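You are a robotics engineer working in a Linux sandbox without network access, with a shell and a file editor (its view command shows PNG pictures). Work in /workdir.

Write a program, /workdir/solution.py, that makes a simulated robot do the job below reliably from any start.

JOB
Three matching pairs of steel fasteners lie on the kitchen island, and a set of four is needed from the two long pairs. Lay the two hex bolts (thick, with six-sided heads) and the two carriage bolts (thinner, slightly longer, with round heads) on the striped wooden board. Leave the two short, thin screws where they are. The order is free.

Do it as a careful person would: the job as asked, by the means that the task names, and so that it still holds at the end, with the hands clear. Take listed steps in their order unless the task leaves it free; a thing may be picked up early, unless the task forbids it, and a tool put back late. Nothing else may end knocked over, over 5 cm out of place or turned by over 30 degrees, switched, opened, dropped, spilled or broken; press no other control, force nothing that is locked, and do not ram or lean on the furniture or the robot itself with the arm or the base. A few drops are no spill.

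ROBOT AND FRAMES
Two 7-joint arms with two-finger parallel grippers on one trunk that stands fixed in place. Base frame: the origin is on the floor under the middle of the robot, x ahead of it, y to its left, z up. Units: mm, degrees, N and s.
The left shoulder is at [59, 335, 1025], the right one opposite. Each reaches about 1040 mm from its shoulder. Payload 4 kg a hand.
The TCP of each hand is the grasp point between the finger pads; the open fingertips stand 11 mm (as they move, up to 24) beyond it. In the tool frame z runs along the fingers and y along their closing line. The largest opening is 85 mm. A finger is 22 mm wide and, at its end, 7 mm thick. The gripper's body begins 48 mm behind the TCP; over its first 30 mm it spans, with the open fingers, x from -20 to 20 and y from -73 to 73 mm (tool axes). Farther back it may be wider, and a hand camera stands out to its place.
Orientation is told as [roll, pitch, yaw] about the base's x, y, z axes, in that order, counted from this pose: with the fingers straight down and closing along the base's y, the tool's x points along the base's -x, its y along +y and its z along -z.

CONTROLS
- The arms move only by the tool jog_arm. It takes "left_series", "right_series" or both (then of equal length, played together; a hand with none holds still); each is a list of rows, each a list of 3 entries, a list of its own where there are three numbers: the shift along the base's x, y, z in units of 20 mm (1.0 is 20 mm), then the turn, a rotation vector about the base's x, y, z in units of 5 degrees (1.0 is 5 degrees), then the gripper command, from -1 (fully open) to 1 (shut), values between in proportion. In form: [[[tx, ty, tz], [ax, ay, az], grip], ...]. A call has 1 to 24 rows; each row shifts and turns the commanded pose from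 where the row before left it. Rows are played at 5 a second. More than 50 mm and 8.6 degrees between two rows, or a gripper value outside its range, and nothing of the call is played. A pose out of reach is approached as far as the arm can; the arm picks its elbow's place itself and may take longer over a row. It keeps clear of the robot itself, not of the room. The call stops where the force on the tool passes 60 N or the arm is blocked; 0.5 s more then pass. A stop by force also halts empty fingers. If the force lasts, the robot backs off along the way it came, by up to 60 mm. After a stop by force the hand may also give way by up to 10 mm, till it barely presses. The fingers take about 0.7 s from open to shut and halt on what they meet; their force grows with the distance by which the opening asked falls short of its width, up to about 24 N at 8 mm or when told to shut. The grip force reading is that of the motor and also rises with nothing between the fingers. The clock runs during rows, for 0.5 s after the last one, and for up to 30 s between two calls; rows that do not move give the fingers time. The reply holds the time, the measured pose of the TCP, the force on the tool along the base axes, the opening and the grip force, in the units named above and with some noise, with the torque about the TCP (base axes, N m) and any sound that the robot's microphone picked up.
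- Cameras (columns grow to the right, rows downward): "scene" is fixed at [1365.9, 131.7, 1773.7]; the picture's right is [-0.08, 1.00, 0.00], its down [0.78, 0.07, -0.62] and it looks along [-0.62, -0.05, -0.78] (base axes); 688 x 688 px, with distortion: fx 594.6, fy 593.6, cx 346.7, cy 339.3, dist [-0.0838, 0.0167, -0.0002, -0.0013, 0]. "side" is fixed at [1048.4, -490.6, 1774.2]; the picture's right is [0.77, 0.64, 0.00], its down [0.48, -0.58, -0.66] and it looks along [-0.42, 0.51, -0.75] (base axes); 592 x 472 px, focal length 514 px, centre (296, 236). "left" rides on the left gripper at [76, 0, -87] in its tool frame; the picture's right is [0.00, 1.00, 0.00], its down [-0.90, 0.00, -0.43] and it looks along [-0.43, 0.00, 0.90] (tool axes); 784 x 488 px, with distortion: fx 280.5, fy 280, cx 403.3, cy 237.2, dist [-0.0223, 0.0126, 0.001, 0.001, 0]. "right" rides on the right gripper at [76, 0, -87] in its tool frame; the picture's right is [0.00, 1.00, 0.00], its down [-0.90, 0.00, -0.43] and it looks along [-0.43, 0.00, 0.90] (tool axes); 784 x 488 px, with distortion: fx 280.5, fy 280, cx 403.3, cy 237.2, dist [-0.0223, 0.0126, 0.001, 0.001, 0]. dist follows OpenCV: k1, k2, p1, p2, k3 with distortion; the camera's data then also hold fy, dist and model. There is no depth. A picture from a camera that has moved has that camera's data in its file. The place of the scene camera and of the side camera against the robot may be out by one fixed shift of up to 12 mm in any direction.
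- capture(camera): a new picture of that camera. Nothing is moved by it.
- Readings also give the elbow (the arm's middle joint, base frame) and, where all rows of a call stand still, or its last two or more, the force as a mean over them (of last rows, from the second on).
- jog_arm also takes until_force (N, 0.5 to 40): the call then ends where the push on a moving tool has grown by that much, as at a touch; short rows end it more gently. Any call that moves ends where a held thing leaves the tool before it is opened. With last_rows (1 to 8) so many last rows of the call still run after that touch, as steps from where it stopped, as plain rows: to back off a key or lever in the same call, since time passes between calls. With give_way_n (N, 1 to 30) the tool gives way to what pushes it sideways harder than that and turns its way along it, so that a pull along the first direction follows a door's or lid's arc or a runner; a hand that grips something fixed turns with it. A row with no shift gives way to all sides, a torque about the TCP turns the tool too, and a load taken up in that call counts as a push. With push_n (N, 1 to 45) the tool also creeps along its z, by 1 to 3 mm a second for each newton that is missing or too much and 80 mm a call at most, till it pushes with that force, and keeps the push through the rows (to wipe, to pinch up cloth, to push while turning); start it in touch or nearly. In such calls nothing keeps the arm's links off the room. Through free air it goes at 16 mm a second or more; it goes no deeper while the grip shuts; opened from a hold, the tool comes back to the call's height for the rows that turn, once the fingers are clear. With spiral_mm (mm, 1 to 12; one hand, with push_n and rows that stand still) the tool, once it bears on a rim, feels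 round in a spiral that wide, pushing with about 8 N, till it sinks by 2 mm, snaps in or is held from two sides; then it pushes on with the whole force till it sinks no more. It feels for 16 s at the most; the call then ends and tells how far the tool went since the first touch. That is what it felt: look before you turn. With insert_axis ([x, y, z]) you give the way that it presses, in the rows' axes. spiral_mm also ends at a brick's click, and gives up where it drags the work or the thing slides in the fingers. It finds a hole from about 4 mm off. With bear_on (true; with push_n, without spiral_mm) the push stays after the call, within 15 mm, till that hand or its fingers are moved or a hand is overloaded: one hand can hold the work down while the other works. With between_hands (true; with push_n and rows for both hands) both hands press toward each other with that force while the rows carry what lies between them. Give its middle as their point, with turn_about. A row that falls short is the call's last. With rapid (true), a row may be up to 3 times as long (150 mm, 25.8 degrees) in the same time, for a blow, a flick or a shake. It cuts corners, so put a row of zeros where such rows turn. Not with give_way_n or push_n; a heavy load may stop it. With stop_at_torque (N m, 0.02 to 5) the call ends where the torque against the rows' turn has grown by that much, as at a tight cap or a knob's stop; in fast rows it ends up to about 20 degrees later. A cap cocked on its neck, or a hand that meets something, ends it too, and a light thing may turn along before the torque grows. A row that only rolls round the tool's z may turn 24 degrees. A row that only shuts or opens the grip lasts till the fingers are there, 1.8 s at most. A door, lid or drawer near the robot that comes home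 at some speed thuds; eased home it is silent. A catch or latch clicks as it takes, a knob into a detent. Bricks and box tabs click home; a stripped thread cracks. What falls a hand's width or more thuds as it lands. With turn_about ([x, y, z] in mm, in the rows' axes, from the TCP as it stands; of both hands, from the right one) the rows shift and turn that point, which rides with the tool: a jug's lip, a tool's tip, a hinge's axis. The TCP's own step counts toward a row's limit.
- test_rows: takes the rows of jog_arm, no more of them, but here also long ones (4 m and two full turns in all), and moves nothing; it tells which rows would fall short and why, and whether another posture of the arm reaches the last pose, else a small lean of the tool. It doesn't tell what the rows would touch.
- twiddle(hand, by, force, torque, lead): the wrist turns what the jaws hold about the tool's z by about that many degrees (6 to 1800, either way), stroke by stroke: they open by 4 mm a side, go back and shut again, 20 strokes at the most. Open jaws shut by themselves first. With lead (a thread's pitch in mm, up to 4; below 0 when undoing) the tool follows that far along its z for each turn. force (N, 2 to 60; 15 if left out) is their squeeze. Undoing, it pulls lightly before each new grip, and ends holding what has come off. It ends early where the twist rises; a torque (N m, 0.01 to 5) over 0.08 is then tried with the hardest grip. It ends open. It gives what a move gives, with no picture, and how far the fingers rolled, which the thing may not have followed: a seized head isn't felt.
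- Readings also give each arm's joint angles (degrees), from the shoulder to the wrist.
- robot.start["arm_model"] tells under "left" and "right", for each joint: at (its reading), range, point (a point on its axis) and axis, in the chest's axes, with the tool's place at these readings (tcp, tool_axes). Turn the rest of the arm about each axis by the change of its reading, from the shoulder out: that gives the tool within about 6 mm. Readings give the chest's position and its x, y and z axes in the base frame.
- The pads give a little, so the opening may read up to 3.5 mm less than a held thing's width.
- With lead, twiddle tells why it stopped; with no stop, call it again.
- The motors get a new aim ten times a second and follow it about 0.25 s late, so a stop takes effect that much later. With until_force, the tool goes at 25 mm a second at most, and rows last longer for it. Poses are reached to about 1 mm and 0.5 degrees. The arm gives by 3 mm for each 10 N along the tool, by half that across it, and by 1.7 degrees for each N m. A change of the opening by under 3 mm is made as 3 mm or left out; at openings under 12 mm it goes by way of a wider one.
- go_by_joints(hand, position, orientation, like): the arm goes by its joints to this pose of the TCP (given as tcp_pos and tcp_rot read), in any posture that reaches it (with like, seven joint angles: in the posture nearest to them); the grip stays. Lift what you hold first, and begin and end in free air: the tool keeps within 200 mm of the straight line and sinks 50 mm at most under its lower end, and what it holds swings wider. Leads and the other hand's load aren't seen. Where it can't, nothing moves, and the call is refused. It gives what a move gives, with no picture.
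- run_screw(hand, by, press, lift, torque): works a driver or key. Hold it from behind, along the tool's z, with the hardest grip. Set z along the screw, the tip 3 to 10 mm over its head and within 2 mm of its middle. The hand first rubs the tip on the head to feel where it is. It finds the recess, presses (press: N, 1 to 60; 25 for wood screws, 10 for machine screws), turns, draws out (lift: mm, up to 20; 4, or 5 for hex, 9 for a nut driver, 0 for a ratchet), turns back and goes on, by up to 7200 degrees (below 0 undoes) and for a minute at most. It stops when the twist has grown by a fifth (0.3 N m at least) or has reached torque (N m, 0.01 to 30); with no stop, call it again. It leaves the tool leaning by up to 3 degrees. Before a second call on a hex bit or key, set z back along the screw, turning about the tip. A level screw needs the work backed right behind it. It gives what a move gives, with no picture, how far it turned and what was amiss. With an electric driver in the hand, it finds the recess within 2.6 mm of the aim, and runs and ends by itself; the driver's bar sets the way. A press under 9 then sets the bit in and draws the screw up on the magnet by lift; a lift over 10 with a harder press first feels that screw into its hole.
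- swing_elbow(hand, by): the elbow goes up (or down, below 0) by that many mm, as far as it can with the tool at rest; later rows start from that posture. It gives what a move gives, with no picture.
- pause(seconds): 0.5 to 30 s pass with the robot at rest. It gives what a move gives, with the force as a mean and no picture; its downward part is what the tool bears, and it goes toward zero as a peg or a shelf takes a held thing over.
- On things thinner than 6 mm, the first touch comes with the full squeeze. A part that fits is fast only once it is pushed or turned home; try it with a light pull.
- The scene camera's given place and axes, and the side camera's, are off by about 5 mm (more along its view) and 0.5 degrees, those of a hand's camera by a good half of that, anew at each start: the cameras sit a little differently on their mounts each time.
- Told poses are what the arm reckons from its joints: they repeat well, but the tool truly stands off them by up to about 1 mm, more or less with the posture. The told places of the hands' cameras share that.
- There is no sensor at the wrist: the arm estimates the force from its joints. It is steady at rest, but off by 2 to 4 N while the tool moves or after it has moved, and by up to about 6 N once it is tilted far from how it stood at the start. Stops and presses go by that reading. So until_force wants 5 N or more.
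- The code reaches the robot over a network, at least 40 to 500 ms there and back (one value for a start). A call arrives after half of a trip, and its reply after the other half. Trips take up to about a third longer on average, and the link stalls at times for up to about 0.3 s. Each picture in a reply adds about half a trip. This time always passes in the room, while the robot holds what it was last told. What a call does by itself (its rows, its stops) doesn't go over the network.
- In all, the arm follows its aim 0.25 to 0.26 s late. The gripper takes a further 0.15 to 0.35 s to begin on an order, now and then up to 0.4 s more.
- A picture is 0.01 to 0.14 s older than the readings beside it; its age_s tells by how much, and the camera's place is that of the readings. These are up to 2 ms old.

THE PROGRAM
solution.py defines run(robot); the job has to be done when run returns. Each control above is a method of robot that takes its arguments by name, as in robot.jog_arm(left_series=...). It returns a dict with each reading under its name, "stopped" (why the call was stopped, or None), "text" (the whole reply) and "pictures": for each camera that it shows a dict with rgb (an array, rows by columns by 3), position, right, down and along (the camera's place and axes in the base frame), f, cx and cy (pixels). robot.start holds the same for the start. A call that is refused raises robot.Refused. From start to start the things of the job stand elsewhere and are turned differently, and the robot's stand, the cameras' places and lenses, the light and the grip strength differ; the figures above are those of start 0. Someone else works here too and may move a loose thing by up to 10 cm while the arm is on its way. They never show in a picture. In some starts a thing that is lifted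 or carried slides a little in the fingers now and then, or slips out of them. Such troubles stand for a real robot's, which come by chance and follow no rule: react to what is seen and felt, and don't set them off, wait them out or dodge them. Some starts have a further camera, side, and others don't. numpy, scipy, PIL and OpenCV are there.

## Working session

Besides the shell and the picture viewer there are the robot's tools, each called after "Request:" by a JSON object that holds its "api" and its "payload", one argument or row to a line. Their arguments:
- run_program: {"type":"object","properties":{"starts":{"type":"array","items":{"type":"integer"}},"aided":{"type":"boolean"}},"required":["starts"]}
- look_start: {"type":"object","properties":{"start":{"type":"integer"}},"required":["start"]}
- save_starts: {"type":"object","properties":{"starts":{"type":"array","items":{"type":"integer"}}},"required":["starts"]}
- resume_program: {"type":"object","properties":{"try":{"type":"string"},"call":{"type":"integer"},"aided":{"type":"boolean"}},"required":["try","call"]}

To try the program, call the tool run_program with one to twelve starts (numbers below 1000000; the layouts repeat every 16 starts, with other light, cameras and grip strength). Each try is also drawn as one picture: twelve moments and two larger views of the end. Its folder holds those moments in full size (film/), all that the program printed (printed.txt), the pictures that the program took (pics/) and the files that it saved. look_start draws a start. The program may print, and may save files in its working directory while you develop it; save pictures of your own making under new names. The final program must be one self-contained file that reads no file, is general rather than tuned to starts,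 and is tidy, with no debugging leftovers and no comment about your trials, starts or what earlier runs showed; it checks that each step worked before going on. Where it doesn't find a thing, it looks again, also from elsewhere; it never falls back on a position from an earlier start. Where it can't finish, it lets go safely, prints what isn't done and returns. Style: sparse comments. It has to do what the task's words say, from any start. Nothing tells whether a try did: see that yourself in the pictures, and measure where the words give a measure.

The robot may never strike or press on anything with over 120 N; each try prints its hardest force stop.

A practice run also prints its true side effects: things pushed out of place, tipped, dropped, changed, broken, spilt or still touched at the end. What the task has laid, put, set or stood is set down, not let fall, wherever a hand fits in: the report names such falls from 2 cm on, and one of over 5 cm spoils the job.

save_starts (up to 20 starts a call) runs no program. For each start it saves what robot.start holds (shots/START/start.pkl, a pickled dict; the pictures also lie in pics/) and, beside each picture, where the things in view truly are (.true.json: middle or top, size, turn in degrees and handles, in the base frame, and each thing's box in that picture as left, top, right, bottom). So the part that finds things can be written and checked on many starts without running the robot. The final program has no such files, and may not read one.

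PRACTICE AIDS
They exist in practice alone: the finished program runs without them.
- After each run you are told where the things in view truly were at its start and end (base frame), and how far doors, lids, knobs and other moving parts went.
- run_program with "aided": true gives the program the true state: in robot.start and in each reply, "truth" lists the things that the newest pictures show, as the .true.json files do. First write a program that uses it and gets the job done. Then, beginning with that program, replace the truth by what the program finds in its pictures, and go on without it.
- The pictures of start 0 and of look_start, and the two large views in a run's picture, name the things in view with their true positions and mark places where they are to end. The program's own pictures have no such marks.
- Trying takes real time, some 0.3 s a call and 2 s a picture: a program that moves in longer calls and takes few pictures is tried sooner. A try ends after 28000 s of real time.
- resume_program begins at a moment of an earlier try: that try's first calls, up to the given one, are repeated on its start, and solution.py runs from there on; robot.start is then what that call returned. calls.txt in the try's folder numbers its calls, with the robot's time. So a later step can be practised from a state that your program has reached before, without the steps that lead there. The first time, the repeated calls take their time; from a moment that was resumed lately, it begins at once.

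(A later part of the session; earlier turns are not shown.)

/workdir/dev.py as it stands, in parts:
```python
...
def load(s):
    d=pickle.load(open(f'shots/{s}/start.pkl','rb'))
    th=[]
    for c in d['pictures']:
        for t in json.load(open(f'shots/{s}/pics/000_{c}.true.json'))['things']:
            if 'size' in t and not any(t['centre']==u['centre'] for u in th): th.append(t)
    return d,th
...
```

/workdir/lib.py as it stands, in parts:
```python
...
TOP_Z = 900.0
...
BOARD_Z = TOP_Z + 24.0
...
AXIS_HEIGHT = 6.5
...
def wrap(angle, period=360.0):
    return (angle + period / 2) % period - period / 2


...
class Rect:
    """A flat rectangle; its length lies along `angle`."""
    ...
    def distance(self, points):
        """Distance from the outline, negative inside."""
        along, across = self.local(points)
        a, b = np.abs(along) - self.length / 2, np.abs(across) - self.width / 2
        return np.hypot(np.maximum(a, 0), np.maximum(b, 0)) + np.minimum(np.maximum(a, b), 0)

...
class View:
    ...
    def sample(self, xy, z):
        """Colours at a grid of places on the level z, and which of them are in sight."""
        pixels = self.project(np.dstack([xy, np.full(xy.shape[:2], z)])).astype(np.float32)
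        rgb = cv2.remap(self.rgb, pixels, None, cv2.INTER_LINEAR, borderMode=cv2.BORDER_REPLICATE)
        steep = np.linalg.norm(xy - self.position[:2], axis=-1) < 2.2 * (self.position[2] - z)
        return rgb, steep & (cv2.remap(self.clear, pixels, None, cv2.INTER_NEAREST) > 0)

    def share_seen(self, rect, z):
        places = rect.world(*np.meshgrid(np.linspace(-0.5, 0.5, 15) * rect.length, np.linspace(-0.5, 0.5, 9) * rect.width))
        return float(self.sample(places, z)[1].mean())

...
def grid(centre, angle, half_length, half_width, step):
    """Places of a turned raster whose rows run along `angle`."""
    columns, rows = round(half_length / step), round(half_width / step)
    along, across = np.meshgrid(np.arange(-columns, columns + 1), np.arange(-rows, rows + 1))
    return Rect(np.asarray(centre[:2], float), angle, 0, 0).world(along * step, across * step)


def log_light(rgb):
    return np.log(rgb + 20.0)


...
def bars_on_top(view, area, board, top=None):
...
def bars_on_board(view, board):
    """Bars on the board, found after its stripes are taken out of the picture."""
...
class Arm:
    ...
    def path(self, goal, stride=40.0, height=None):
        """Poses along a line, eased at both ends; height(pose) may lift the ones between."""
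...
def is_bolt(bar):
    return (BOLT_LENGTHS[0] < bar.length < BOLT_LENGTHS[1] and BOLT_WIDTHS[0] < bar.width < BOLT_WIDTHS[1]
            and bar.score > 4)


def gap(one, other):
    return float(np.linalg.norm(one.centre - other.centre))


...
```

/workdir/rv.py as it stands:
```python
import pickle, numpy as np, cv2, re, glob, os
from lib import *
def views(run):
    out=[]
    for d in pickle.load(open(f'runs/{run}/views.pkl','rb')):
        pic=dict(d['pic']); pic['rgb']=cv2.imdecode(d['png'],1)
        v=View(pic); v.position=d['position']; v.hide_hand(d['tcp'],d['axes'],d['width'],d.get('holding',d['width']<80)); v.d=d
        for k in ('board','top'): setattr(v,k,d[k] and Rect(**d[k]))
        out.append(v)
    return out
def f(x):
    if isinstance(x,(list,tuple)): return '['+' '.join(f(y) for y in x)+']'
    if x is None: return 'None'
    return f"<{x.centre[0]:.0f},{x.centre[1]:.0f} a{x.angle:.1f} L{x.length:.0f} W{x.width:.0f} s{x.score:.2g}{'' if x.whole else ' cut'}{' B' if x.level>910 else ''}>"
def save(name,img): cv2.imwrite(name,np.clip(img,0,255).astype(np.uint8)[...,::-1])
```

Request:
{"api": "run_program", "payload": {
  "starts": [0,7,8,13,14,15],
  "aided": true
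}}

```text
start 0: the program ran to its end; ended at 351 s after 165 calls; force stops 0; side effects: none; picture: runs/007_start0/film.png
truly, at the start (base frame, mm): hex bolt middle [658.0, -320.0, 909.0], turned 94.0 degrees; striped board middle [941.0, 0.0, 912.0], turned 2.0 degrees; hex bolt middle [773.0, -266.0, 909.0], turned -132.0 degrees; carriage bolt middle [739.0, 431.0, 907.0], turned -103.0 degrees; carriage bolt middle [890.0, 251.0, 907.0], turned 91.0 degrees; machine screw middle [732.0, -152.0, 905.0], turned 40.0 degrees; machine screw middle [731.0, -2.0, 905.0], turned 0.0 degrees
truly, at the end (base frame, mm): hex bolt middle [877.0, -129.0, 933.0], turned 105.0 degrees; striped board middle [941.0, 0.0, 912.0], turned 2.0 degrees; hex bolt middle [886.0, -59.0, 933.0], turned -72.0 degrees; carriage bolt middle [884.0, 54.0, 931.0], turned -111.0 degrees; carriage bolt middle [868.0, 140.0, 931.0], turned 102.0 degrees
truly, parts that move: island right drawer slides from 0 (shut) to 280 (open) mm: 0 at the start, 0 to 0 on the way, 0 at the end; island left drawer slides from 0 (shut) to 280 (open) mm: 0 at the start, 0 to 0 on the way, 0 at the end
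Done: the four long bolts lie on the board.

start 7: the program ran to its end; ended at 277 s after 114 calls; force stops 0; side effects: none; picture: runs/007_start7/film.png
truly, at the start (base frame, mm): hex bolt middle [897.0, -197.0, 909.0], turned -34.0 degrees; striped board middle [806.0, 47.0, 912.0], turned -178.0 degrees; hex bolt middle [680.0, -280.0, 909.0], turned 61.0 degrees; carriage bolt middle [593.0, 394.0, 907.0], turned 162.0 degrees; carriage bolt middle [662.0, 392.0, 907.0], turned 6.0 degrees; machine screw middle [589.0, 98.0, 905.0], turned 0.0 degrees
truly, at the end (base frame, mm): hex bolt middle [850.0, 117.0, 933.0], turned -60.0 degrees; striped board middle [806.0, 47.0, 912.0], turned -178.0 degrees; hex bolt middle [768.0, -10.0, 933.0], turned 114.0 degrees; carriage bolt middle [770.0, 47.0, 931.0], turned 68.0 degrees; carriage bolt middle [751.0, 103.0, 931.0], turned 71.0 degrees
truly, parts that move: island right drawer slides from 0 (shut) to 280 (open) mm: 0 at the start, 0 to 0 on the way, 0 at the end; island left drawer slides from 0 (shut) to 280 (open) mm: 0 at the start, 0 to 0 on the way, 0 at the end
Done: the four long bolts lie on the board.

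start 8: the program ran to its end; ended at 208 s after 105 calls; force stops 0; side effects: none; picture: runs/007_start8/film.png
truly, at the start (base frame, mm): hex bolt middle [640.0, -374.0, 909.0], turned 27.0 degrees; striped board middle [824.0, -51.0, 912.0], turned 95.0 degrees; hex bolt middle [633.0, -238.0, 909.0], turned 161.0 degrees; carriage bolt middle [559.0, 281.0, 907.0], turned -141.0 degrees; carriage bolt middle [883.0, 258.0, 907.0], turned 10.0 degrees; machine screw middle [591.0, -2.0, 905.0], turned 0.0 degrees; machine screw middle [592.0, -152.0, 905.0], turned 40.0 degrees
truly, at the end (base frame, mm): hex bolt middle [807.0, -95.0, 933.0], turned 108.0 degrees; striped board middle [824.0, -51.0, 912.0], turned 95.0 degrees; hex bolt middle [733.0, -60.0, 933.0], turned 112.0 degrees; carriage bolt middle [701.0, -6.0, 931.0], turned -94.0 degrees; carriage bolt middle [820.0, 0.0, 931.0], turned 48.0 degrees; machine screw middle [592.0, -152.0, 905.0], turned 40.0 degrees
truly, parts that move: island right drawer slides from 0 (shut) to 280 (open) mm: 0 at the start, 0 to 0 on the way, 0 at the end; island left drawer slides from 0 (shut) to 280 (open) mm: 0 at the start, 0 to 0 on the way, 0 at the end
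Done: the four long bolts lie on the board.

start 13: the program ran to its end; ended at 336 s after 140 calls; force stops 0; side effects: none; picture: runs/007_start13/film.png
truly, at the start (base frame, mm): hex bolt middle [862.0, 405.0, 909.0], turned 36.0 degrees; striped board middle [692.0, 118.0, 912.0], turned 139.0 degrees; hex bolt middle [920.0, 436.0, 909.0], turned -26.0 degrees; carriage bolt middle [466.0, -222.0, 907.0], turned 140.0 degrees; carriage bolt middle [470.0, -314.0, 907.0], turned 31.0 degrees; island right drawer middle [560.0, -41.0, 767.0], slid to 0.0 (shut 0.0, open 280.0)
truly, at the end (base frame, mm): hex bolt middle [706.0, 198.0, 933.0], turned 78.0 degrees; striped board middle [692.0, 118.0, 912.0], turned 139.0 degrees; hex bolt middle [690.0, 118.0, 933.0], turned -23.0 degrees; carriage bolt middle [629.0, 44.0, 931.0], turned 124.0 degrees; carriage bolt middle [621.0, 121.0, 931.0], turned 129.0 degrees
truly, parts that move: island right drawer slides from 0 (shut) to 280 (open) mm: 0 at the start, 0 to 0 on the way, 0 at the end; island left drawer slides from 0 (shut) to 280 (open) mm: 0 at the start, 0 to 0 on the way, 0 at the end
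Done: the four long bolts lie on the board.

start 14: the program ran to its end; ended at 291 s after 131 calls; force stops 0; side effects: none; picture: runs/007_start14/film.png
truly, at the start (base frame, mm): hex bolt middle [585.0, 448.0, 909.0], turned -77.0 degrees; striped board middle [469.0, 677.0, 912.0], turned 47.0 degrees; hex bolt middle [672.0, 335.0, 909.0], turned 109.0 degrees; carriage bolt middle [26.0, 799.0, 907.0], turned -80.0 degrees; carriage bolt middle [279.0, 1017.0, 907.0], turned -48.0 degrees; machine screw middle [322.0, 527.0, 905.0], turned 45.0 degrees; machine screw middle [428.0, 422.0, 905.0], turned 85.0 degrees
truly, at the end (base frame, mm): hex bolt middle [469.0, 679.0, 933.0], turned -50.0 degrees; striped board middle [469.0, 677.0, 912.0], turned 47.0 degrees; hex bolt middle [497.0, 628.0, 933.0], turned 124.0 degrees; carriage bolt middle [365.0, 711.0, 931.0], turned -39.0 degrees; carriage bolt middle [444.0, 735.0, 931.0], turned -44.0 degrees; machine screw middle [428.0, 422.0, 905.0], turned 85.0 degrees; machine screw middle [322.0, 527.0, 905.0], turned 45.0 degrees
truly, parts that move: island right drawer slides from 0 (shut) to 280 (open) mm: 0 at the start, 0 to 0 on the way, 0 at the end
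Done: the four long bolts lie on the board.

start 15: the program ran to its end; ended at 209 s after 101 calls; force stops 0; side effects: none; picture: runs/007_start15/film.png
truly, at the start (base frame, mm): hex bolt middle [845.0, -388.0, 909.0], turned -179.0 degrees; striped board middle [801.0, 50.0, 912.0], turned 2.0 degrees; hex bolt middle [920.0, -256.0, 909.0], turned 24.0 degrees; carriage bolt middle [704.0, 373.0, 907.0], turned 3.0 degrees; carriage bolt middle [794.0, 388.0, 907.0], turned -140.0 degrees; machine screw middle [591.0, 48.0, 905.0], turned 0.0 degrees
truly, at the end (base frame, mm): hex bolt middle [748.0, -64.0, 933.0], turned -134.0 degrees; striped board middle [801.0, 50.0, 912.0], turned 2.0 degrees; hex bolt middle [842.0, 64.0, 933.0], turned 28.0 degrees; carriage bolt middle [772.0, 62.0, 931.0], turned 69.0 degrees; carriage bolt middle [774.0, -8.0, 931.0], turned -116.0 degrees
Done: the four long bolts lie on the board.
```

```bash
cd /workdir && for s in 0 13; do echo "== $s"; grep -v -E "^ *[0-9.]+ (view|set_opening|carry)" runs/007_start$s/trace.txt | sed -e 's/ board <.*//' -e 's/stopped in row.*changed/touch/' | cut -c1-210; done
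```

```text
== 0
   0.0 locate_board [[v v v v]] -> True 
   0.0 survey [[v v v v]] -> None <860,-69 a90 L1100 W480 s2.4> leads <621,-565 a90 L85 W7 s13>0.90 <640,475 a-22 L37 W10 s43 cut>0.70 <728,-144 a-50 L42 W9 s16>0.83 <726,9 a90 L40 W10 s14>0.80 <732,442 a-15 L7
  33.4 look [l [936.  11.] 260] -> [<982,169 a-88 L26 W8 s7.5 cut B> <842,-160 a78 L51 W19 s2.8 cut B>]
  38.4 look [l [883. 262.] 150] -> [<890,251 a0 L67 W8 s14>]
  38.4 plan [<890,251 a0 L67 W8 s14>] -> G(l across turn0 t35 sl0 o38) 
  42.1 look [l [890. 251.]] -> [<888,250 a1 L65 W9 s16>]
  45.6 look [l [888. 250.]] -> [<888,251 a1 L65 W8 s16> <874,215 a-4 L50 W21 s3.5>]
  45.6 approach [<890,251 a0 L67 W8 s14>] -> [<888,251 a1 L65 W8 s16> G(l across turn0 t35 sl0 o38)] 
  52.7 LAG [ 0.1 -1.1  5.2] [5.5, 55.5, -4.6, 50.6, 13.2, 39.3, -15.8]
  52.7 feel_down [919.6] -> True z 924.8 F [-2.0, -2.0, 6.1]
  56.8 STOP stopped in row 5 (left hand): the held thing left the tool; the commanded pose is now the measured one [881.4 250.6 962.1] 0.0
  56.8 pick [<888,251 a1 L65 W8 s16> G(l across turn0 t35 sl0 o38)] -> False 
  59.5 look [l [888. 251.] 170] -> [<887,249 a6 L67 W8 s15>]
  59.5 plan [<887,249 a6 L67 W8 s15>] -> G(l across turn0 t35 sl7 o21) 
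  63.1 look [l [887. 249.]] -> [<886,249 a6 L66 W9 s16> <896,67 a-86 L92 W17 s2.5 cut B>]
  65.6 look [l [886. 249.]] -> [<886,250 a6 L65 W8 s16> <881,215 a0 L46 W19 s3.4>]
  65.6 approach [<887,249 a6 L67 W8 s15>] -> [<886,250 a6 L65 W8 s16> G(l across turn0 t35 sl7 o21)] 
  71.7 LAG [0.1 0.3 5.3] [8.2, 56.9, -0.8, 47.1, 13.2, 42.4, -21.6]
  71.7 feel_down [920.8] -> True z 926.1 F [-2.0, -1.8, 5.8]
  76.7 pick [<886,250 a6 L65 W8 s16> G(l across turn0 t35 sl7 o21)] -> True 
  78.6 look [l [866. 141.] 40] -> []
  84.3 feel_down [944.5] -> True z 952.2 F [-1.0, -0.7, 2.2]
  84.3 lay [G(l across turn0 t35 sl7 o21)] -> True 
  88.9 look [l [865. 141.] 170] -> [<867,140 a12 L67 W10 s20 B>]
  93.3 look [l [732. 442.] 150] -> [<740,430 a-12 L66 W9 s20> <606,378 a-46 L56 W9 s11>]
  93.3 plan [<740,430 a-12 L66 W9 s20>] -> G(l across turn0 t35 sl0 o38) 
  97.0 look [l [740. 430.]] -> [<740,430 a-12 L67 W9 s18>]
  99.3 look [l [740. 430.]] -> [<764,359 a6 L53 W12 s24 cut> <720,399 a-12 L37 W20 s16>]
  99.3 approach [<740,430 a-12 L66 W9 s20>] -> [None None] 
 103.6 look [l [740. 430.] 170] -> [<763,339 a13 L66 W10 s20> <604,365 a-46 L61 W10 s8.7>]
 103.6 plan [<604,365 a-46 L61 W10 s8.7>] -> G(l across turn0 t35 sl0 o38) 
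 108.3 look [l [604. 365.]] -> [<759,339 a12 L69 W9 s30> <622,367 a59 L54 W16 s4.7>]
 108.3 plan [<622,367 a-121 L54 W16 s4.7>] -> G(l across turn180 t35 sl0 o38) 
 114.2 look [l [622. 367.]] -> [<762,340 a12 L69 W9 s36>]
 114.2 approach [<604,365 a-46 L61 W10 s8.7>] -> [None None] 
 118.2 look [l [604. 365.] 170] -> [<745,336 a12 L37 W12 s40 cut> <612,270 a-75 L83 W15 s18> <621,160 a-90 L91 W18 s8.1> <618,388 a48 L47 W10 s3.2>]
 118.2 plan [<762,340 a12 L69 W9 s36>] -> G(l across turn0 t35 sl0 o38) 
 122.6 look [l [762. 340.]] -> [<762,340 a12 L67 W9 s19>]
 124.8 look [l [762. 340.]] -> [<761,340 a12 L67 W9 s19> <733,489 a-0 L48 W7 s17 cut> <804,175 a-88 L75 W14 s15 cut> <907,489 a-0 L44 W7 s11 cut>]
 124.8 approach [<762,340 a12 L69 W9 s36>] -> [<761,340 a12 L67 W9 s19> G(l across turn0 t35 sl0 o38)] 
 131.4 feel_down [919.6] -> True z 925.1 F [-1.1, -2.3, 2.7]
 135.6 pick [<761,340 a12 L67 W9 s19> G(l across turn0 t35 sl0 o38)] -> True 
 138.9 look [l [896.  82.] 40] -> [<918,138 a-86 L82 W15 s6.8 cut B>]
 141.8 STOP stopped in row 3 (left hand): the held thing left the tool; the commanded pose is now the measured one [876.3  54.7 976.4] 0.0
 141.8 lay [G(l across turn0 t35 sl0 o38)] -> False 
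 145.8 look [l [882.  53.] 170] -> [<886,54 a-21 L65 W9 s14 B> <897,-156 a-88 L49 W5 s3.5 cut B>]
 145.8 plan [<804,175 a-88 L75 W14 s15 cut>] -> None 
 145.8 approach [<804,175 a-88 L75 W14 s15 cut>] -> [<804,175 a-88 L75 W14 s15 cut> None] 
 145.8 plan [<918,138 a-86 L82 W15 s6.8 cut B>] -> G(l END turn90 t40 sl0 o85.0) 
 152.0 look [l [918. 138.]] -> []
 152.0 approach [<918,138 a-86 L82 W15 s6.8 cut B>] -> [None None] 
 155.8 look [l [918. 138.] 170] -> [<866,140 a12 L66 W10 s19 B> <903,47 a-20 L29 W11 s16 cut B>]
 164.6 look [r [ 767. -257.] 150] -> [<732,-151 a-49 L39 W8 s27> <774,-267 a-42 L61 W12 s18> <658,-319 a3 L60 W15 s17> <629,-222 a-90 L58 W13 s15 cut>]
 164.6 plan [<774,-267 a-42 L61 W12 s18>] -> G(r across turn0 t35 sl0 o38) 
 168.4 look [r [ 774. -267.]] -> [<772,-266 a-42 L61 W12 s16>]
 170.5 look [r [ 772. -266.]] -> [<772,-266 a-42 L61 W11 s15>]
 170.5 approach [<774,-267 a-42 L61 W12 s18>] -> [<772,-266 a-42 L61 W11 s15> G(r across turn0 t35 sl0 o38)] 
 177.0 feel_down [919.6] -> True z 924.5 F [-1.2, 2.9, 1.9]
 181.2 pick [<772,-266 a-42 L61 W11 s15> G(r across turn0 t35 sl0 o38)] -> True 
 183.9 look [r [ 903. -114.] 40] -> [<884,54 a-23 L71 W13 s17 B> <923,-160 a87 L48 W15 s7.5 cut B>]
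 186.7 look [r [887. -59.] 40] -> [<884,54 a-22 L68 W11 s22 B> <869,134 a16 L67 W11 s19 B>]
 192.4 feel_down [944.5] -> True z 951.3 F [0.7, 3.3, 0.4]
 192.4 lay [G(r across turn0 t35 sl0 o38)] -> True 
 196.8 look [r [886. -59.] 170] -> [<886,54 a-22 L67 W13 s17 B> <868,140 a14 L70 W14 s17 B> <889,-58 a18 L61 W12 s7.9 B>]
 196.8 plan [<629,-222 a-90 L58 W13 s15 cut>] -> G(r across turn180 t35 sl0 o38) 
 201.8 look [r [ 629. -222.]] -> [<731,-152 a-48 L41 W12 s15>]
 201.8 approach [<629,-222 a-90 L58 W13 s15 cut>] -> [None None] 
 206.6 look [r [ 629. -222.] 170] -> [<731,-153 a-48 L41 W11 s20>]
 211.3 look [r [941.  -1.] 150] -> [<873,142 a11 L59 W12 s20 cut B> <889,53 a-22 L62 W12 s14 cut B> <888,-58 a18 L62 W13 s7 B> <836,159 a-89 L34 W18 s4.1 cut B>]
 215.3 look [r [941.  -1.] 150] -> [<886,55 a-22 L67 W12 s17 B> <868,141 a14 L70 W14 s14 B> <888,-58 a18 L61 W12 s6.9 B>]
 220.5 look [r [941.  -1.] 150] -> [<790,-22 a-86 L39 W21 s2.8> <888,-59 a18 L61 W13 s7.9 B>]
 220.5 check_board [] -> None 
 226.2 survey [[v v]] -> None <860,-69 a90 L1100 W480 s2.4> leads <640,475 a-22 L37 W10 s43 cut>0.70 <907,489 a-0 L44 W7 s11 cut>0.81 <621,-565 a90 L85 W7 s13>0.90 <733,489 a-0 L48 W7 s17 cut>0.86 <726,9 a90 L4
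 232.2 look [l [640. 475.] 150] -> []
 235.4 look [l [733. 489.] 150] -> [<607,415 a-46 L55 W9 s12>]
 235.4 plan [<607,415 a-46 L55 W9 s12>] -> G(l across turn0 t40 sl-7 o38) 
 242.3 look [l [607. 415.]] -> [<611,392 a-66 L37 W18 s11>]
 242.3 approach [<607,415 a-46 L55 W9 s12>] -> [None None] 
 246.6 look [l [607. 415.] 170] -> []
 251.5 look [l [907. 489.] 150] -> []
 256.2 look [l [726.   9.] 150] -> [<733,-151 a-51 L45 W10 s22> <731,-2 a-90 L41 W8 s20> <612,18 a-90 L55 W6 s5.9 cut> <867,139 a12 L69 W10 s24 B> <871,59 a-20 L45 W17 s15 cut B> <935,153 a-88 L51 W17 s7.1 cut 
 256.2 plan [<935,153 a-88 L51 W17 s7.1 cut B>] -> G(l END turn90 t45 sl0 o85.0) 
 260.8 look [l [935. 153.]] -> [<910,138 a-88 L88 W21 s11 cut B> <969,-97 a-88 L28 W6 s3.9 cut B>]
 260.8 approach [<935,153 a-88 L51 W17 s7.1 cut B>] -> [None None] 
 263.4 look [l [935. 153.] 170] -> [<869,141 a12 L60 W10 s11 cut B> <884,-61 a22 L63 W16 s7.7 B> <850,-63 a89 L36 W17 s4 B>]
 268.8 look [l [612.  18.] 150] -> [<728,-3 a-89 L40 W11 s30> <615,-46 a-76 L76 W11 s18>]
 268.8 plan [<615,-46 a-76 L76 W11 s18>] -> G(l across turn0 t40 sl0 o38) 
 275.3 LAG [ 1.8  1.6 -0. ] [1.5, 40.2, -31.7, 77.6, -17.0, 42.3, 64.0]
 275.3 look [l [615. -46.]] -> [<731,-150 a-50 L46 W9 s21> <879,-64 a19 L53 W18 s10 cut B> <965,-159 a-86 L43 W18 s5.9 cut B>]
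 275.3 approach [<615,-46 a-76 L76 W11 s18>] -> [None None] 
 278.1 LAG [1.4 1.5 0.1] [1.6, 39.3, -31.7, 75.8, -16.8, 45.0, 63.1]
 284.8 look [r [615. -46.] 170] -> [<732,-151 a-50 L47 W8 s24> <729,-2 a-89 L41 W12 s20> <618,-97 a-72 L59 W13 s13> <617,-24 a68 L55 W18 s12>]
 284.8 plan [<618,-97 a-72 L59 W13 s13>] -> G(r across turn180 t35 sl0 o38) 
 292.1 look [r [618. -97.]] -> [<728,-1 a-88 L42 W10 s15>]
 292.1 approach [<618,-97 a-72 L59 W13 s13>] -> [None None] 
 297.2 look [r [618. -97.] 170] -> [<732,-152 a-50 L45 W7 s18> <728,-2 a-88 L42 W11 s15> <620,-131 a-65 L43 W12 s15> <620,-60 a74 L71 W16 s14>]
 297.2 plan [<620,-60 a74 L71 W16 s14>] -> G(r across turn0 t35 sl0 o38) 
 302.9 look [r [620. -60.]] -> [<728,-2 a-88 L41 W11 s12>]
 302.9 approach [<620,-60 a74 L71 W16 s14>] -> [None None] 
 306.7 look [r [620. -60.] 170] -> [<732,-152 a-50 L46 W8 s22> <728,-3 a-88 L41 W12 s16>]
 310.7 look [r [ 652. -312.] 150] -> [<657,-320 a4 L62 W11 s21> <731,-154 a-63 L42 W15 s20>]
 310.7 plan [<657,-320 a4 L62 W11 s21>] -> G(r across turn0 t30 sl0 o38) 
 315.3 look [r [ 657. -320.]] -> [<730,-154 a-33 L39 W14 s20> <656,-320 a4 L64 W11 s17>]
 317.5 look [r [ 656. -320.]] -> [<731,-155 a-63 L42 W16 s20> <657,-320 a5 L61 W12 s16>]
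 317.5 approach [<657,-320 a4 L62 W11 s21>] -> [<657,-320 a5 L61 W12 s16> G(r across turn0 t30 sl0 o38)] 
 324.0 feel_down [919.9] -> True z 925.2 F [0.5, 4.1, 0.1]
 328.2 pick [<657,-320 a5 L61 W12 s16> G(r across turn0 t30 sl0 o38)] -> True 
 331.5 look [r [ 875. -129.] 40] -> [<884,53 a-24 L70 W13 s17 B> <887,-59 a16 L61 W12 s11 cut B>]
 337.0 feel_down [944.8] -> True z 951.8 F [1.3, 1.6, 1.1]
 337.0 lay [G(r across turn0 t30 sl0 o38)] -> True 
 341.6 look [r [ 876. -129.] 170] -> [<885,53 a-23 L67 W14 s14 B> <868,139 a15 L70 W16 s13 B> <889,-59 a17 L60 W13 s8.4 B> <877,-129 a15 L62 W12 s8.2 B>]
 345.4 look [r [941.  -1.] 150] -> [<885,-118 a19 L28 W10 s25 cut B> <876,142 a12 L52 W12 s22 cut B> <888,53 a-22 L62 W12 s15 cut B> <887,-58 a18 L62 W14 s6.9 B> <838,159 a90 L33 W17 s3.7 cut B>]
 345.4 check_board [] -> None 
 351.3 end [<621,160 a-90 L91 W18 s8.1> <728,-3 a-88 L41 W12 s16> <731,-155 a-63 L42 W16 s20> <885,53 a-23 L67 W14 s14 B> <868,139 a15 L70 W16 s13 B> <877,-129 a15 L62 W12 s8.2 B> <887,-58 a18 L62 W14 s6.9 B> <
== 13
   0.0 locate_board [[v v v v]] -> True 
   0.0 survey [[v v v v]] -> None <802,87 a45 L1100 W480 s2.4> leads <869,484 a77 L30 W12 s5.8 cut>0.60 <1062,590 a-64 L52 W14 s4.5 cut>1.20 <764,-10 a24 L48 W17 s9.3 cut>1.16 <916,155 a68 L75 W19 s5.1>1.20 <91
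  32.7 look [l [692. 121.] 260] -> [<842,-74 a46 L31 W8 s56 cut> <861,392 a88 L53 W20 s3.2>]
  38.1 look [l [916. 155.] 150] -> [<951,35 a82 L41 W7 s21>]
  42.0 look [l [924. 456.] 150] -> [<861,404 a-54 L61 W11 s29 cut> <920,436 a66 L59 W12 s20>]
  42.0 plan [<920,436 a66 L59 W12 s20>] -> G(l END turn275 t40 sl0 o85.0) 
  45.9 look [l [920. 436.]] -> [<983,601 a45 L60 W16 s46 cut> <920,436 a64 L60 W11 s23>]
  48.5 look [l [920. 436.]] -> [<978,594 a45 L70 W14 s50 cut> <920,436 a64 L61 W11 s23>]
  48.5 approach [<920,436 a66 L59 W12 s20>] -> [<920,436 a64 L61 W11 s23> G(l END turn275 t40 sl0 o85.0)] 
  55.8 LAG [ 0.8 -0.3  4.9] [-21.3, 67.3, -26.2, 33.5, 0.2, 47.7, 38.4]
  55.8 feel_down [910.5] -> True z 915.4 F [-2.1, 2.0, 6.1]
  61.4 pick [<920,436 a64 L61 W11 s23> G(l END turn275 t40 sl0 o85.0)] -> True 
  65.7 look [l [692. 118.] 40] -> [<611,-21 a51 L34 W15 s10 cut B>]
  71.2 feel_down [940.3] -> True z 949.2 F [-1.8, 1.7, 0.8]
  71.2 lay [G(l END turn275 t40 sl0 o85.0)] -> True 
  76.3 look [l [693. 117.] 170] -> [<690,118 a68 L60 W11 s14 B>]
  76.3 plan [<978,594 a45 L70 W14 s50 cut>] -> G(l across turn-8 t55 sl-7 o38) 
  82.8 look [l [978. 594.]] -> []
  82.8 approach [<978,594 a45 L70 W14 s50 cut>] -> [None None] 
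  86.6 look [l [978. 594.] 170] -> []
  89.8 look [l [1001.  606.] 150] -> []
  93.2 look [l [1062.  590.] 150] -> []
 103.3 look [r [764. -10.] 150] -> [<847,-71 a43 L42 W8 s27> <691,122 a65 L59 W13 s14 B> <681,128 a50 L61 W17 s4.3 B>]
 108.7 look [r [ 463. -219.] 150] -> [<472,-313 a-60 L69 W8 s31> <466,-222 a50 L67 W10 s29> <535,-53 a-33 L83 W20 s2.6 cut>]
 108.7 plan [<466,-222 a50 L67 W10 s29>] -> G(r across turn0 t5 sl0 o38) 
 112.6 look [r [ 466. -222.]] -> [<464,-300 a-61 L40 W10 s27 cut> <466,-222 a50 L67 W9 s22>]
 115.3 look [r [ 466. -222.]] -> [<463,-296 a-62 L34 W10 s1e+02 cut> <466,-222 a50 L67 W9 s22>]
 115.3 approach [<466,-222 a50 L67 W10 s29>] -> [<466,-222 a50 L67 W9 s22> G(r across turn0 t5 sl0 o38)] 
 122.8 feel_down [918.2] -> True z 923.6 F [-0.6, 2.8, 0.8]
 128.0 pick [<466,-222 a50 L67 W9 s22> G(r across turn0 t5 sl0 o38)] -> True 
 131.8 look [r [629.  43.] 40] -> [<689,114 a68 L55 W19 s17 cut B>]
 137.9 feel_down [943.4] -> True z 950.0 F [-0.5, 2.3, -0.4]
 137.9 lay [G(r across turn0 t5 sl0 o38)] -> True 
 143.0 look [r [628.  44.] 170] -> [<672,-137 a-38 L84 W19 s3.2 cut> <628,45 a34 L67 W10 s22 B> <692,122 a68 L57 W12 s16 B> <534,51 a49 L59 W6 s6.8 cut B>]
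 143.0 plan [<472,-313 a-60 L69 W8 s31>] -> G(r across turn0 t10 sl0 o38) 
 150.6 look [r [ 472. -313.]] -> [<472,-314 a-58 L66 W8 s14>]
 153.9 look [r [ 472. -314.]] -> [<471,-314 a-58 L66 W8 s10>]
 153.9 approach [<472,-313 a-60 L69 W8 s31>] -> [<471,-314 a-58 L66 W8 s10> G(r across turn0 t10 sl0 o38)] 
 162.0 feel_down [918.9] -> True z 924.2 F [-1.1, 2.3, 0.3]
 167.1 pick [<471,-314 a-58 L66 W8 s10> G(r across turn0 t10 sl0 o38)] -> True 
 172.2 look [r [622. 122.] 40] -> [<653,61 a-60 L25 W6 s57 B> <691,118 a69 L62 W11 s14 B>]
 178.7 feel_down [944.0] -> True z 951.2 F [-1.3, 3.6, -0.3]
 178.7 lay [G(r across turn0 t10 sl0 o38)] -> True 
 184.2 look [r [622. 122.] 170] -> [<628,44 a33 L66 W10 s21 B> <692,120 a70 L59 W12 s13 B> <623,120 a38 L66 W13 s11 B>]
 188.4 look [r [692. 118.] 150] -> [<627,43 a34 L65 W10 s20 B> <691,119 a68 L60 W12 s15 B> <623,119 a40 L64 W14 s7.5 B> <615,127 a44 L62 W18 s6.1 B>]
 193.2 look [r [692. 118.] 150] -> [<626,42 a34 L65 W10 s17 B> <691,119 a68 L60 W11 s16 B> <621,121 a40 L64 W14 s8.1 B> <731,6 a50 L87 W14 s2.9 cut B>]
 199.2 look [r [692. 118.] 150] -> [<551,186 a76 L75 W18 s8 cut> <638,50 a33 L40 W10 s17 cut B> <692,119 a68 L60 W12 s16 B> <623,119 a38 L66 W14 s8.8 B> <613,126 a46 L62 W15 s6.3 B>]
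 199.2 check_board [] -> None 
 205.6 survey [[v v]] -> None <802,87 a45 L1100 W480 s2.4> leads <535,-53 a-33 L83 W20 s2.6 cut>0.79 <672,-137 a-38 L84 W19 s3.2 cut>0.97 <919,536 a66 L29 W10 s44 cut>0.58 <772,387 a48 L48 W10 s20 cut>0.87 <865
 205.6 plan [<551,186 a76 L75 W18 s8 cut>] -> G(l across turn0 t0 sl7 o21) 
 214.2 look [l [551. 186.]] -> [<696,124 a74 L48 W13 s8.8 cut B>]
 214.2 approach [<551,186 a76 L75 W18 s8 cut>] -> [None None] 
 221.1 look [l [551. 186.] 170] -> [<628,44 a32 L65 W11 s15 B> <621,121 a38 L66 W10 s15 B>]
 226.8 LAG [ 0.   0.7 -2.1] [-8.3, 35.8, -6.8, 63.1, 4.7, 61.6, -2.2]
 226.8 look [l [772. 387.] 150] -> [<861,404 a-52 L61 W15 s13> <692,118 a68 L54 W11 s12 cut B>]
 226.8 plan [<861,404 a-52 L61 W15 s13>] -> G(l across turn8 t35 sl-7 o38) 
 233.0 LAG [-0.4  0.2 -2.1] [-21.1, 65.4, -28.2, 18.4, -3.1, 78.8, 56.8]
 233.0 look [l [861. 404.]] -> [<839,256 a-9 L34 W17 s23 cut> <861,405 a-54 L60 W10 s19>]
 236.3 LAG [-1.1  0.7 -1.8] [-21.4, 68.7, -28.4, 18.7, -3.3, 76.8, 60.3]
 236.3 look [l [861. 405.]] -> [<843,256 a-6 L32 W20 s21 cut> <862,405 a-54 L61 W11 s19> <869,445 a-48 L37 W19 s15 cut> <823,394 a-51 L48 W20 s5.1 cut>]
 236.3 approach [<861,404 a-52 L61 W15 s13>] -> [<862,405 a-54 L61 W11 s19> G(l across turn8 t35 sl-7 o38)] 
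 243.7 feel_down [919.6] -> True z 924.9 F [-3.1, 0.9, 1.7]
 248.7 pick [<862,405 a-54 L61 W11 s19> G(l across turn8 t35 sl-7 o38)] -> True 
 252.1 look [l [706. 198.] 40] -> [<689,115 a68 L66 W16 s22 B> <624,40 a32 L62 W10 s13 cut B> <712,305 a48 L51 W20 s6.5 cut B>]
 258.6 feel_down [944.5] -> True z 952.1 F [-2.1, 2.7, 1.5]
 258.6 lay [G(l across turn8 t35 sl-7 o38)] -> True 
 263.7 look [l [705. 198.] 170] -> [<564,198 a-43 L31 W10 s6.7 cut> <689,117 a68 L63 W14 s14 B> <625,41 a32 L63 W10 s13 B> <713,197 a-12 L46 W11 s10 B> <595,80 a46 L44 W10 s7.4 cut B>]
 268.2 look [l [564. 198.] 150] -> [<621,121 a38 L65 W10 s16 B> <628,43 a32 L65 W11 s14 B> <685,202 a-13 L27 W10 s11 cut B>]
 273.6 look [l [839. 256.] 150] -> [<741,291 a46 L43 W10 s3.5 cut B>]
 277.7 look [l [823. 394.] 150] -> [<722,324 a52 L25 W16 s6.5 cut B>]
 281.7 look [l [869. 445.] 150] -> []
 284.6 look [l [869. 484.] 150] -> []
 288.8 look [l [919. 536.] 150] -> []
 293.2 look [l [1064.  588.] 150] -> [<1217,436 a-54 L30 W15 s3>]
 298.5 look [l [919. 172.] 150] -> [<951,35 a83 L42 W8 s28> <895,142 a49 L83 W14 s16 cut>]
 301.0 look [l [895. 142.] 150] -> [<950,35 a84 L42 W7 s20>]
 309.5 look [r [ 672. -137.] 150] -> [<692,125 a65 L51 W13 s18 cut B> <629,45 a36 L68 W12 s13 B> <623,118 a42 L75 W19 s6.8 cut B>]
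 313.8 look [r [535. -53.] 150] -> [<611,33 a34 L28 W9 s24 cut B> <666,-76 a49 L45 W19 s5.5 cut B>]
 318.5 look [r [ 569. -450.] 150] -> []
 324.9 look [r [692. 118.] 150] -> [<627,43 a34 L65 W10 s18 B> <691,120 a68 L60 W12 s15 B> <711,198 a-10 L50 W13 s10 B> <623,120 a40 L63 W13 s7.8 B> <613,129 a44 L62 W17 s6.7 B>]
 329.6 look [r [692. 118.] 150] -> [<627,42 a34 L64 W10 s18 B> <691,119 a68 L60 W12 s16 B> <706,198 a-8 L59 W13 s11 B> <622,120 a41 L64 W12 s9 B> <733,1 a50 L79 W20 s8.5 cut B>]
 329.6 check_board [] -> None 
 336.0 end [<847,-71 a43 L42 W8 s27> <672,-137 a-38 L84 W19 s3.2 cut> <843,256 a-6 L32 W20 s21 cut> <564,198 a-43 L31 W10 s6.7 cut> <1217,436 a-54 L30 W15 s3> <895,142 a49 L83 W14 s16 cut> <950,35 a84 L42 W7 s2
```

```bash
cd /workdir && cat > ds.py <<'E'
from rv import *
import sys
def things(v):
    t=v.d.get('truth')
    if not t: return []
    t=t['things'] if isinstance(t,dict) else t
    return [x for x in t if 'size' in x and ('bolt' in x['name'] or 'screw' in x['name'])]
def trect(t): return Rect(np.array(t['centre'][:2]),t['yaw']+90,t['size'][1],t['size'][0],level=BOARD_Z if t['centre'][2]>922 else TOP_Z)
def match(bar,T):
    for t in T:
        r=trect(t)
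        if r.distance(bar.centre)<2 and abs(wrap(r.angle-bar.angle,180))<25 and r.level==bar.level: return t
E
python3 - <<'E'
from ds import *
V=views('007_start0')
print(V[3].d['truth'])
E
cat > t_ds.py <<'E'
from ds import *
from multiprocessing import Pool
def job(run):
    out=[]
    for i,v in enumerate(views(run)):
        T=things(v); c=v.d['tcp'][:2]+ (v.d['axes'][:2,2]*(v.d['tcp'][2]-900)*0.6)
        bars=[b for b in bars_on_top(v,Rect(c,0,340,340),v.board) if v.top.distance(b.centre)<20]
        if v.share_seen(v.board,BOARD_Z)>0.25: bars+=bars_on_board(v,v.board)
        for b in bars:
            rgb,seen=v.sample(grid(b.centre,b.angle,55,24,0.7),b.level+AXIS_HEIGHT)
            out.append((run,i,b,match(b,T),rgb*np.where(seen,1,.6)[...,None],v.top.distance(b.centre)))
    return out
if __name__=='__main__':
    runs=[os.path.basename(r) for p in sys.argv[1:] for r in sorted(glob.glob('runs/'+p+'_*'))]
    res=sum(Pool(2).map(job,runs),[]); pickle.dump(res,open('ds.pkl','wb'))
    print(len(res),sum(r[3] is None for r in res),sum(r[3] is None and is_bolt(r[2]) for r in res))
E
time python3 t_ds.py 007
cat > sheet.py <<'E'
from ds import *
def sheet(rows,name='o.png',cols=8,label=lambda r:''):
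    ims=[]
    for r in rows:
        im=np.clip(r[4],0,255).astype(np.uint8).copy(); b=r[2]; h,w=im.shape[:2]
        for s in (-1,1): cv2.line(im,(round(w//2+s*b.length/1.4),h-8),(round(w//2+s*b.length/1.4),h),(0,255,0))
        im=cv2.copyMakeBorder(im,22,2,1,1,0)
        cv2.putText(im,f"{r[0][2]}.{r[0][9:]}/{r[1]} L{b.length:.0f} W{b.width:.0f} s{b.score:.0f}{'' if b.whole else 'c'}",(1,9),0,0.36,(255,255,255))
        cv2.putText(im,f"d{r[5]:.0f} "+label(r),(1,19),0,0.36,(255,255,0)); ims.append(im)
    while len(ims)%cols: ims.append(ims[0]*0)
    save(name,np.vstack([np.hstack(ims[i:i+cols]) for i in range(0,len(ims),cols)]))
E
python3 - <<'E'
from sheet import *
res=pickle.load(open('ds.pkl','rb'))
sheet([r for r in res if r[3] is None and r[2].score>4 and r[2].length>40][:88])
E
```

```text
[{'name': 'hex bolt', 'centre': [658.0, -320.0, 909.0], 'size': [18.0, 59.0, 19.0], 'yaw': 94.0, 'tilt': 0, 'foot_top_z': [899.0, 919.0]}, {'name': 'striped board', 'centre': [941.0, 0.0, 912.0], 'size': [250.0, 380.0, 24.0], 'yaw': 2.0, 'tilt': 0, 'foot_top_z': [900.0, 924.0]}, {'name': 'hex bolt', 'centre': [773.0, -266.0, 909.0], 'size': [18.0, 59.0, 19.0], 'yaw': -132.0, 'tilt': 0, 'foot_top_z': [899.0, 919.0]}, {'name': 'carriage bolt', 'centre': [739.0, 431.0, 907.0], 'size': [14.0, 67.0, 15.0], 'yaw': -103.0, 'tilt': 0, 'foot_top_z': [900.0, 915.0]}, {'name': 'carriage bolt', 'centre': [890.0, 251.0, 907.0], 'size': [14.0, 67.0, 15.0], 'yaw': 91.0, 'tilt': 0, 'foot_top_z': [900.0, 915.0]}, {'name': 'island right drawer', 'centre': [956.0, 179.0, 767.0], 'handles': [[1108.0, 179.0, 783.0]], 'moves': 'slides', 'axis': [1.0, 0.0, 0.0], 'now': 0.0, 'shut_open': [0.0, 280.0]}, {'name': 'machine screw', 'centre': [731.0, -2.0, 905.0], 'size': [11.0, 40.0, 11.0], 'yaw': 0.0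, 'tilt': 0, 'foot_top_z': [900.0, 911.0]}, {'name': 'machine screw', 'centre': [732.0, -152.0, 905.0], 'size': [11.0, 40.0, 11.0], 'yaw': 40.0, 'tilt': 0, 'foot_top_z': [900.0, 911.0]}]
480 156 47
real	2m15.910s
user	4m25.207s
sys	0m2.253s
```

View /workdir/o.png

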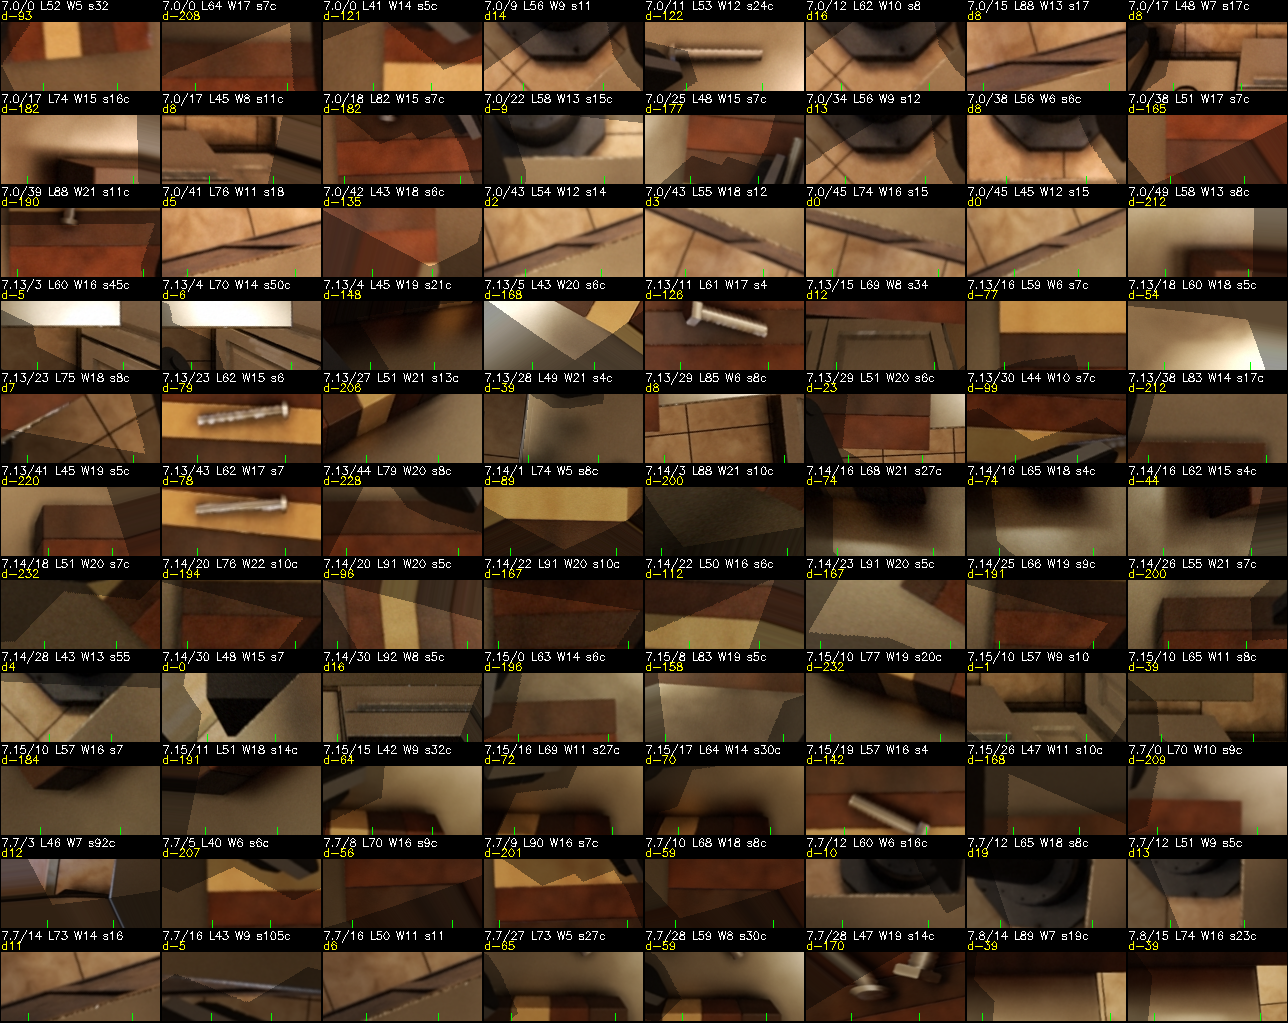

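```bash
cd /workdir && python3 - <<'E'
from sheet import *
res=pickle.load(open('ds.pkl','rb'))
T=[r for r in res if r[3] is not None]
sheet(T[::4][:88],label=lambda r:r[3]['name'][:4])
for k in ('hex','car','mac'):
  for lv in (TOP_Z,BOARD_Z):
    X=[r for r in T if r[3]['name'][:3]==k and r[2].whole and r[2].level==lv]
    if X: print(k,lv,len(X),'L',np.percentile([r[2].length for r in X],[0,5,50,95,100]).round(),'W',np.percentile([r[2].width for r in X],[0,5,50,95,100]).round(),'s',np.percentile([r[2].score for r in X],[0,5,50]).round(),'err',np.percentile([gap(r[2],trect(r[3])) for r in X],[50,95,100]).round(1))
E
```

```text
hex 900.0 43 L [52. 56. 61. 64. 67.] W [ 8. 10. 12. 18. 19.] s [ 7.  9. 14.] err [ 1.2  8.7 15.6]
hex 924.0 61 L [46. 55. 60. 63. 67.] W [ 5.  5. 12. 16. 18.] s [ 7.  7. 11.] err [ 1.9  5.4 10.2]
car 900.0 53 L [64. 65. 66. 69. 72.] W [ 8.  8.  9. 10. 15.] s [10. 12. 17.] err [1.3 2.4 2.9]
car 924.0 71 L [57. 61. 66. 70. 71.] W [ 8.  9. 10. 14. 18.] s [ 6.  8. 17.] err [1.5 4.  8.1]
mac 900.0 46 L [37. 39. 41. 45. 47.] W [ 6.  7.  8. 12. 12.] s [10. 12. 21.] err [1.7 4.  7.3]
```

View /workdir/o.png

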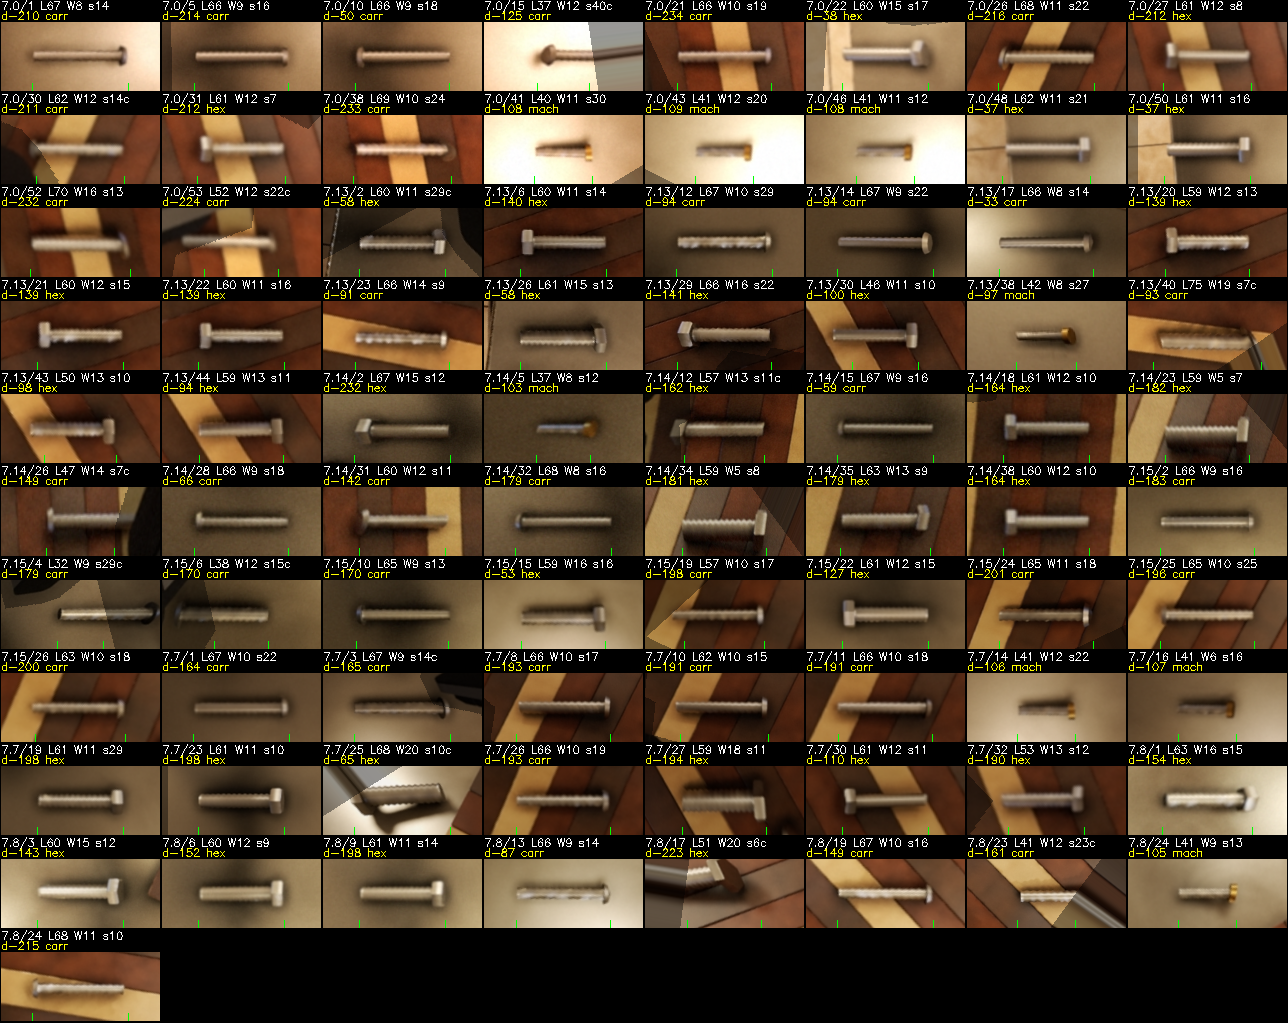

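```bash
cd /workdir && python3 - <<'E'
from sheet import *
V=views('007_start13'); W=views('007_start14'); U=views('007_start0')
ims=[]
for v in (V[43],V[30],W[38],W[34],U[52]):
    rgb,seen=v.sample(grid(v.board.centre,v.board.angle,190,125,1.0),BOARD_Z)
    l=log_light(rgb)
    g=lambda x,lo,hi:np.dstack([(x-lo)/(hi-lo)*255]*3)
    ims.append(np.hstack([rgb,g(l[...,2],3,5.6),g(l[...,2]-l[...,0],-1.3,0),g(2*l[...,2]-l[...,1],2.5,5.6)]))
save('o.png',np.vstack(ims))
E
```

```text
(no output)
```

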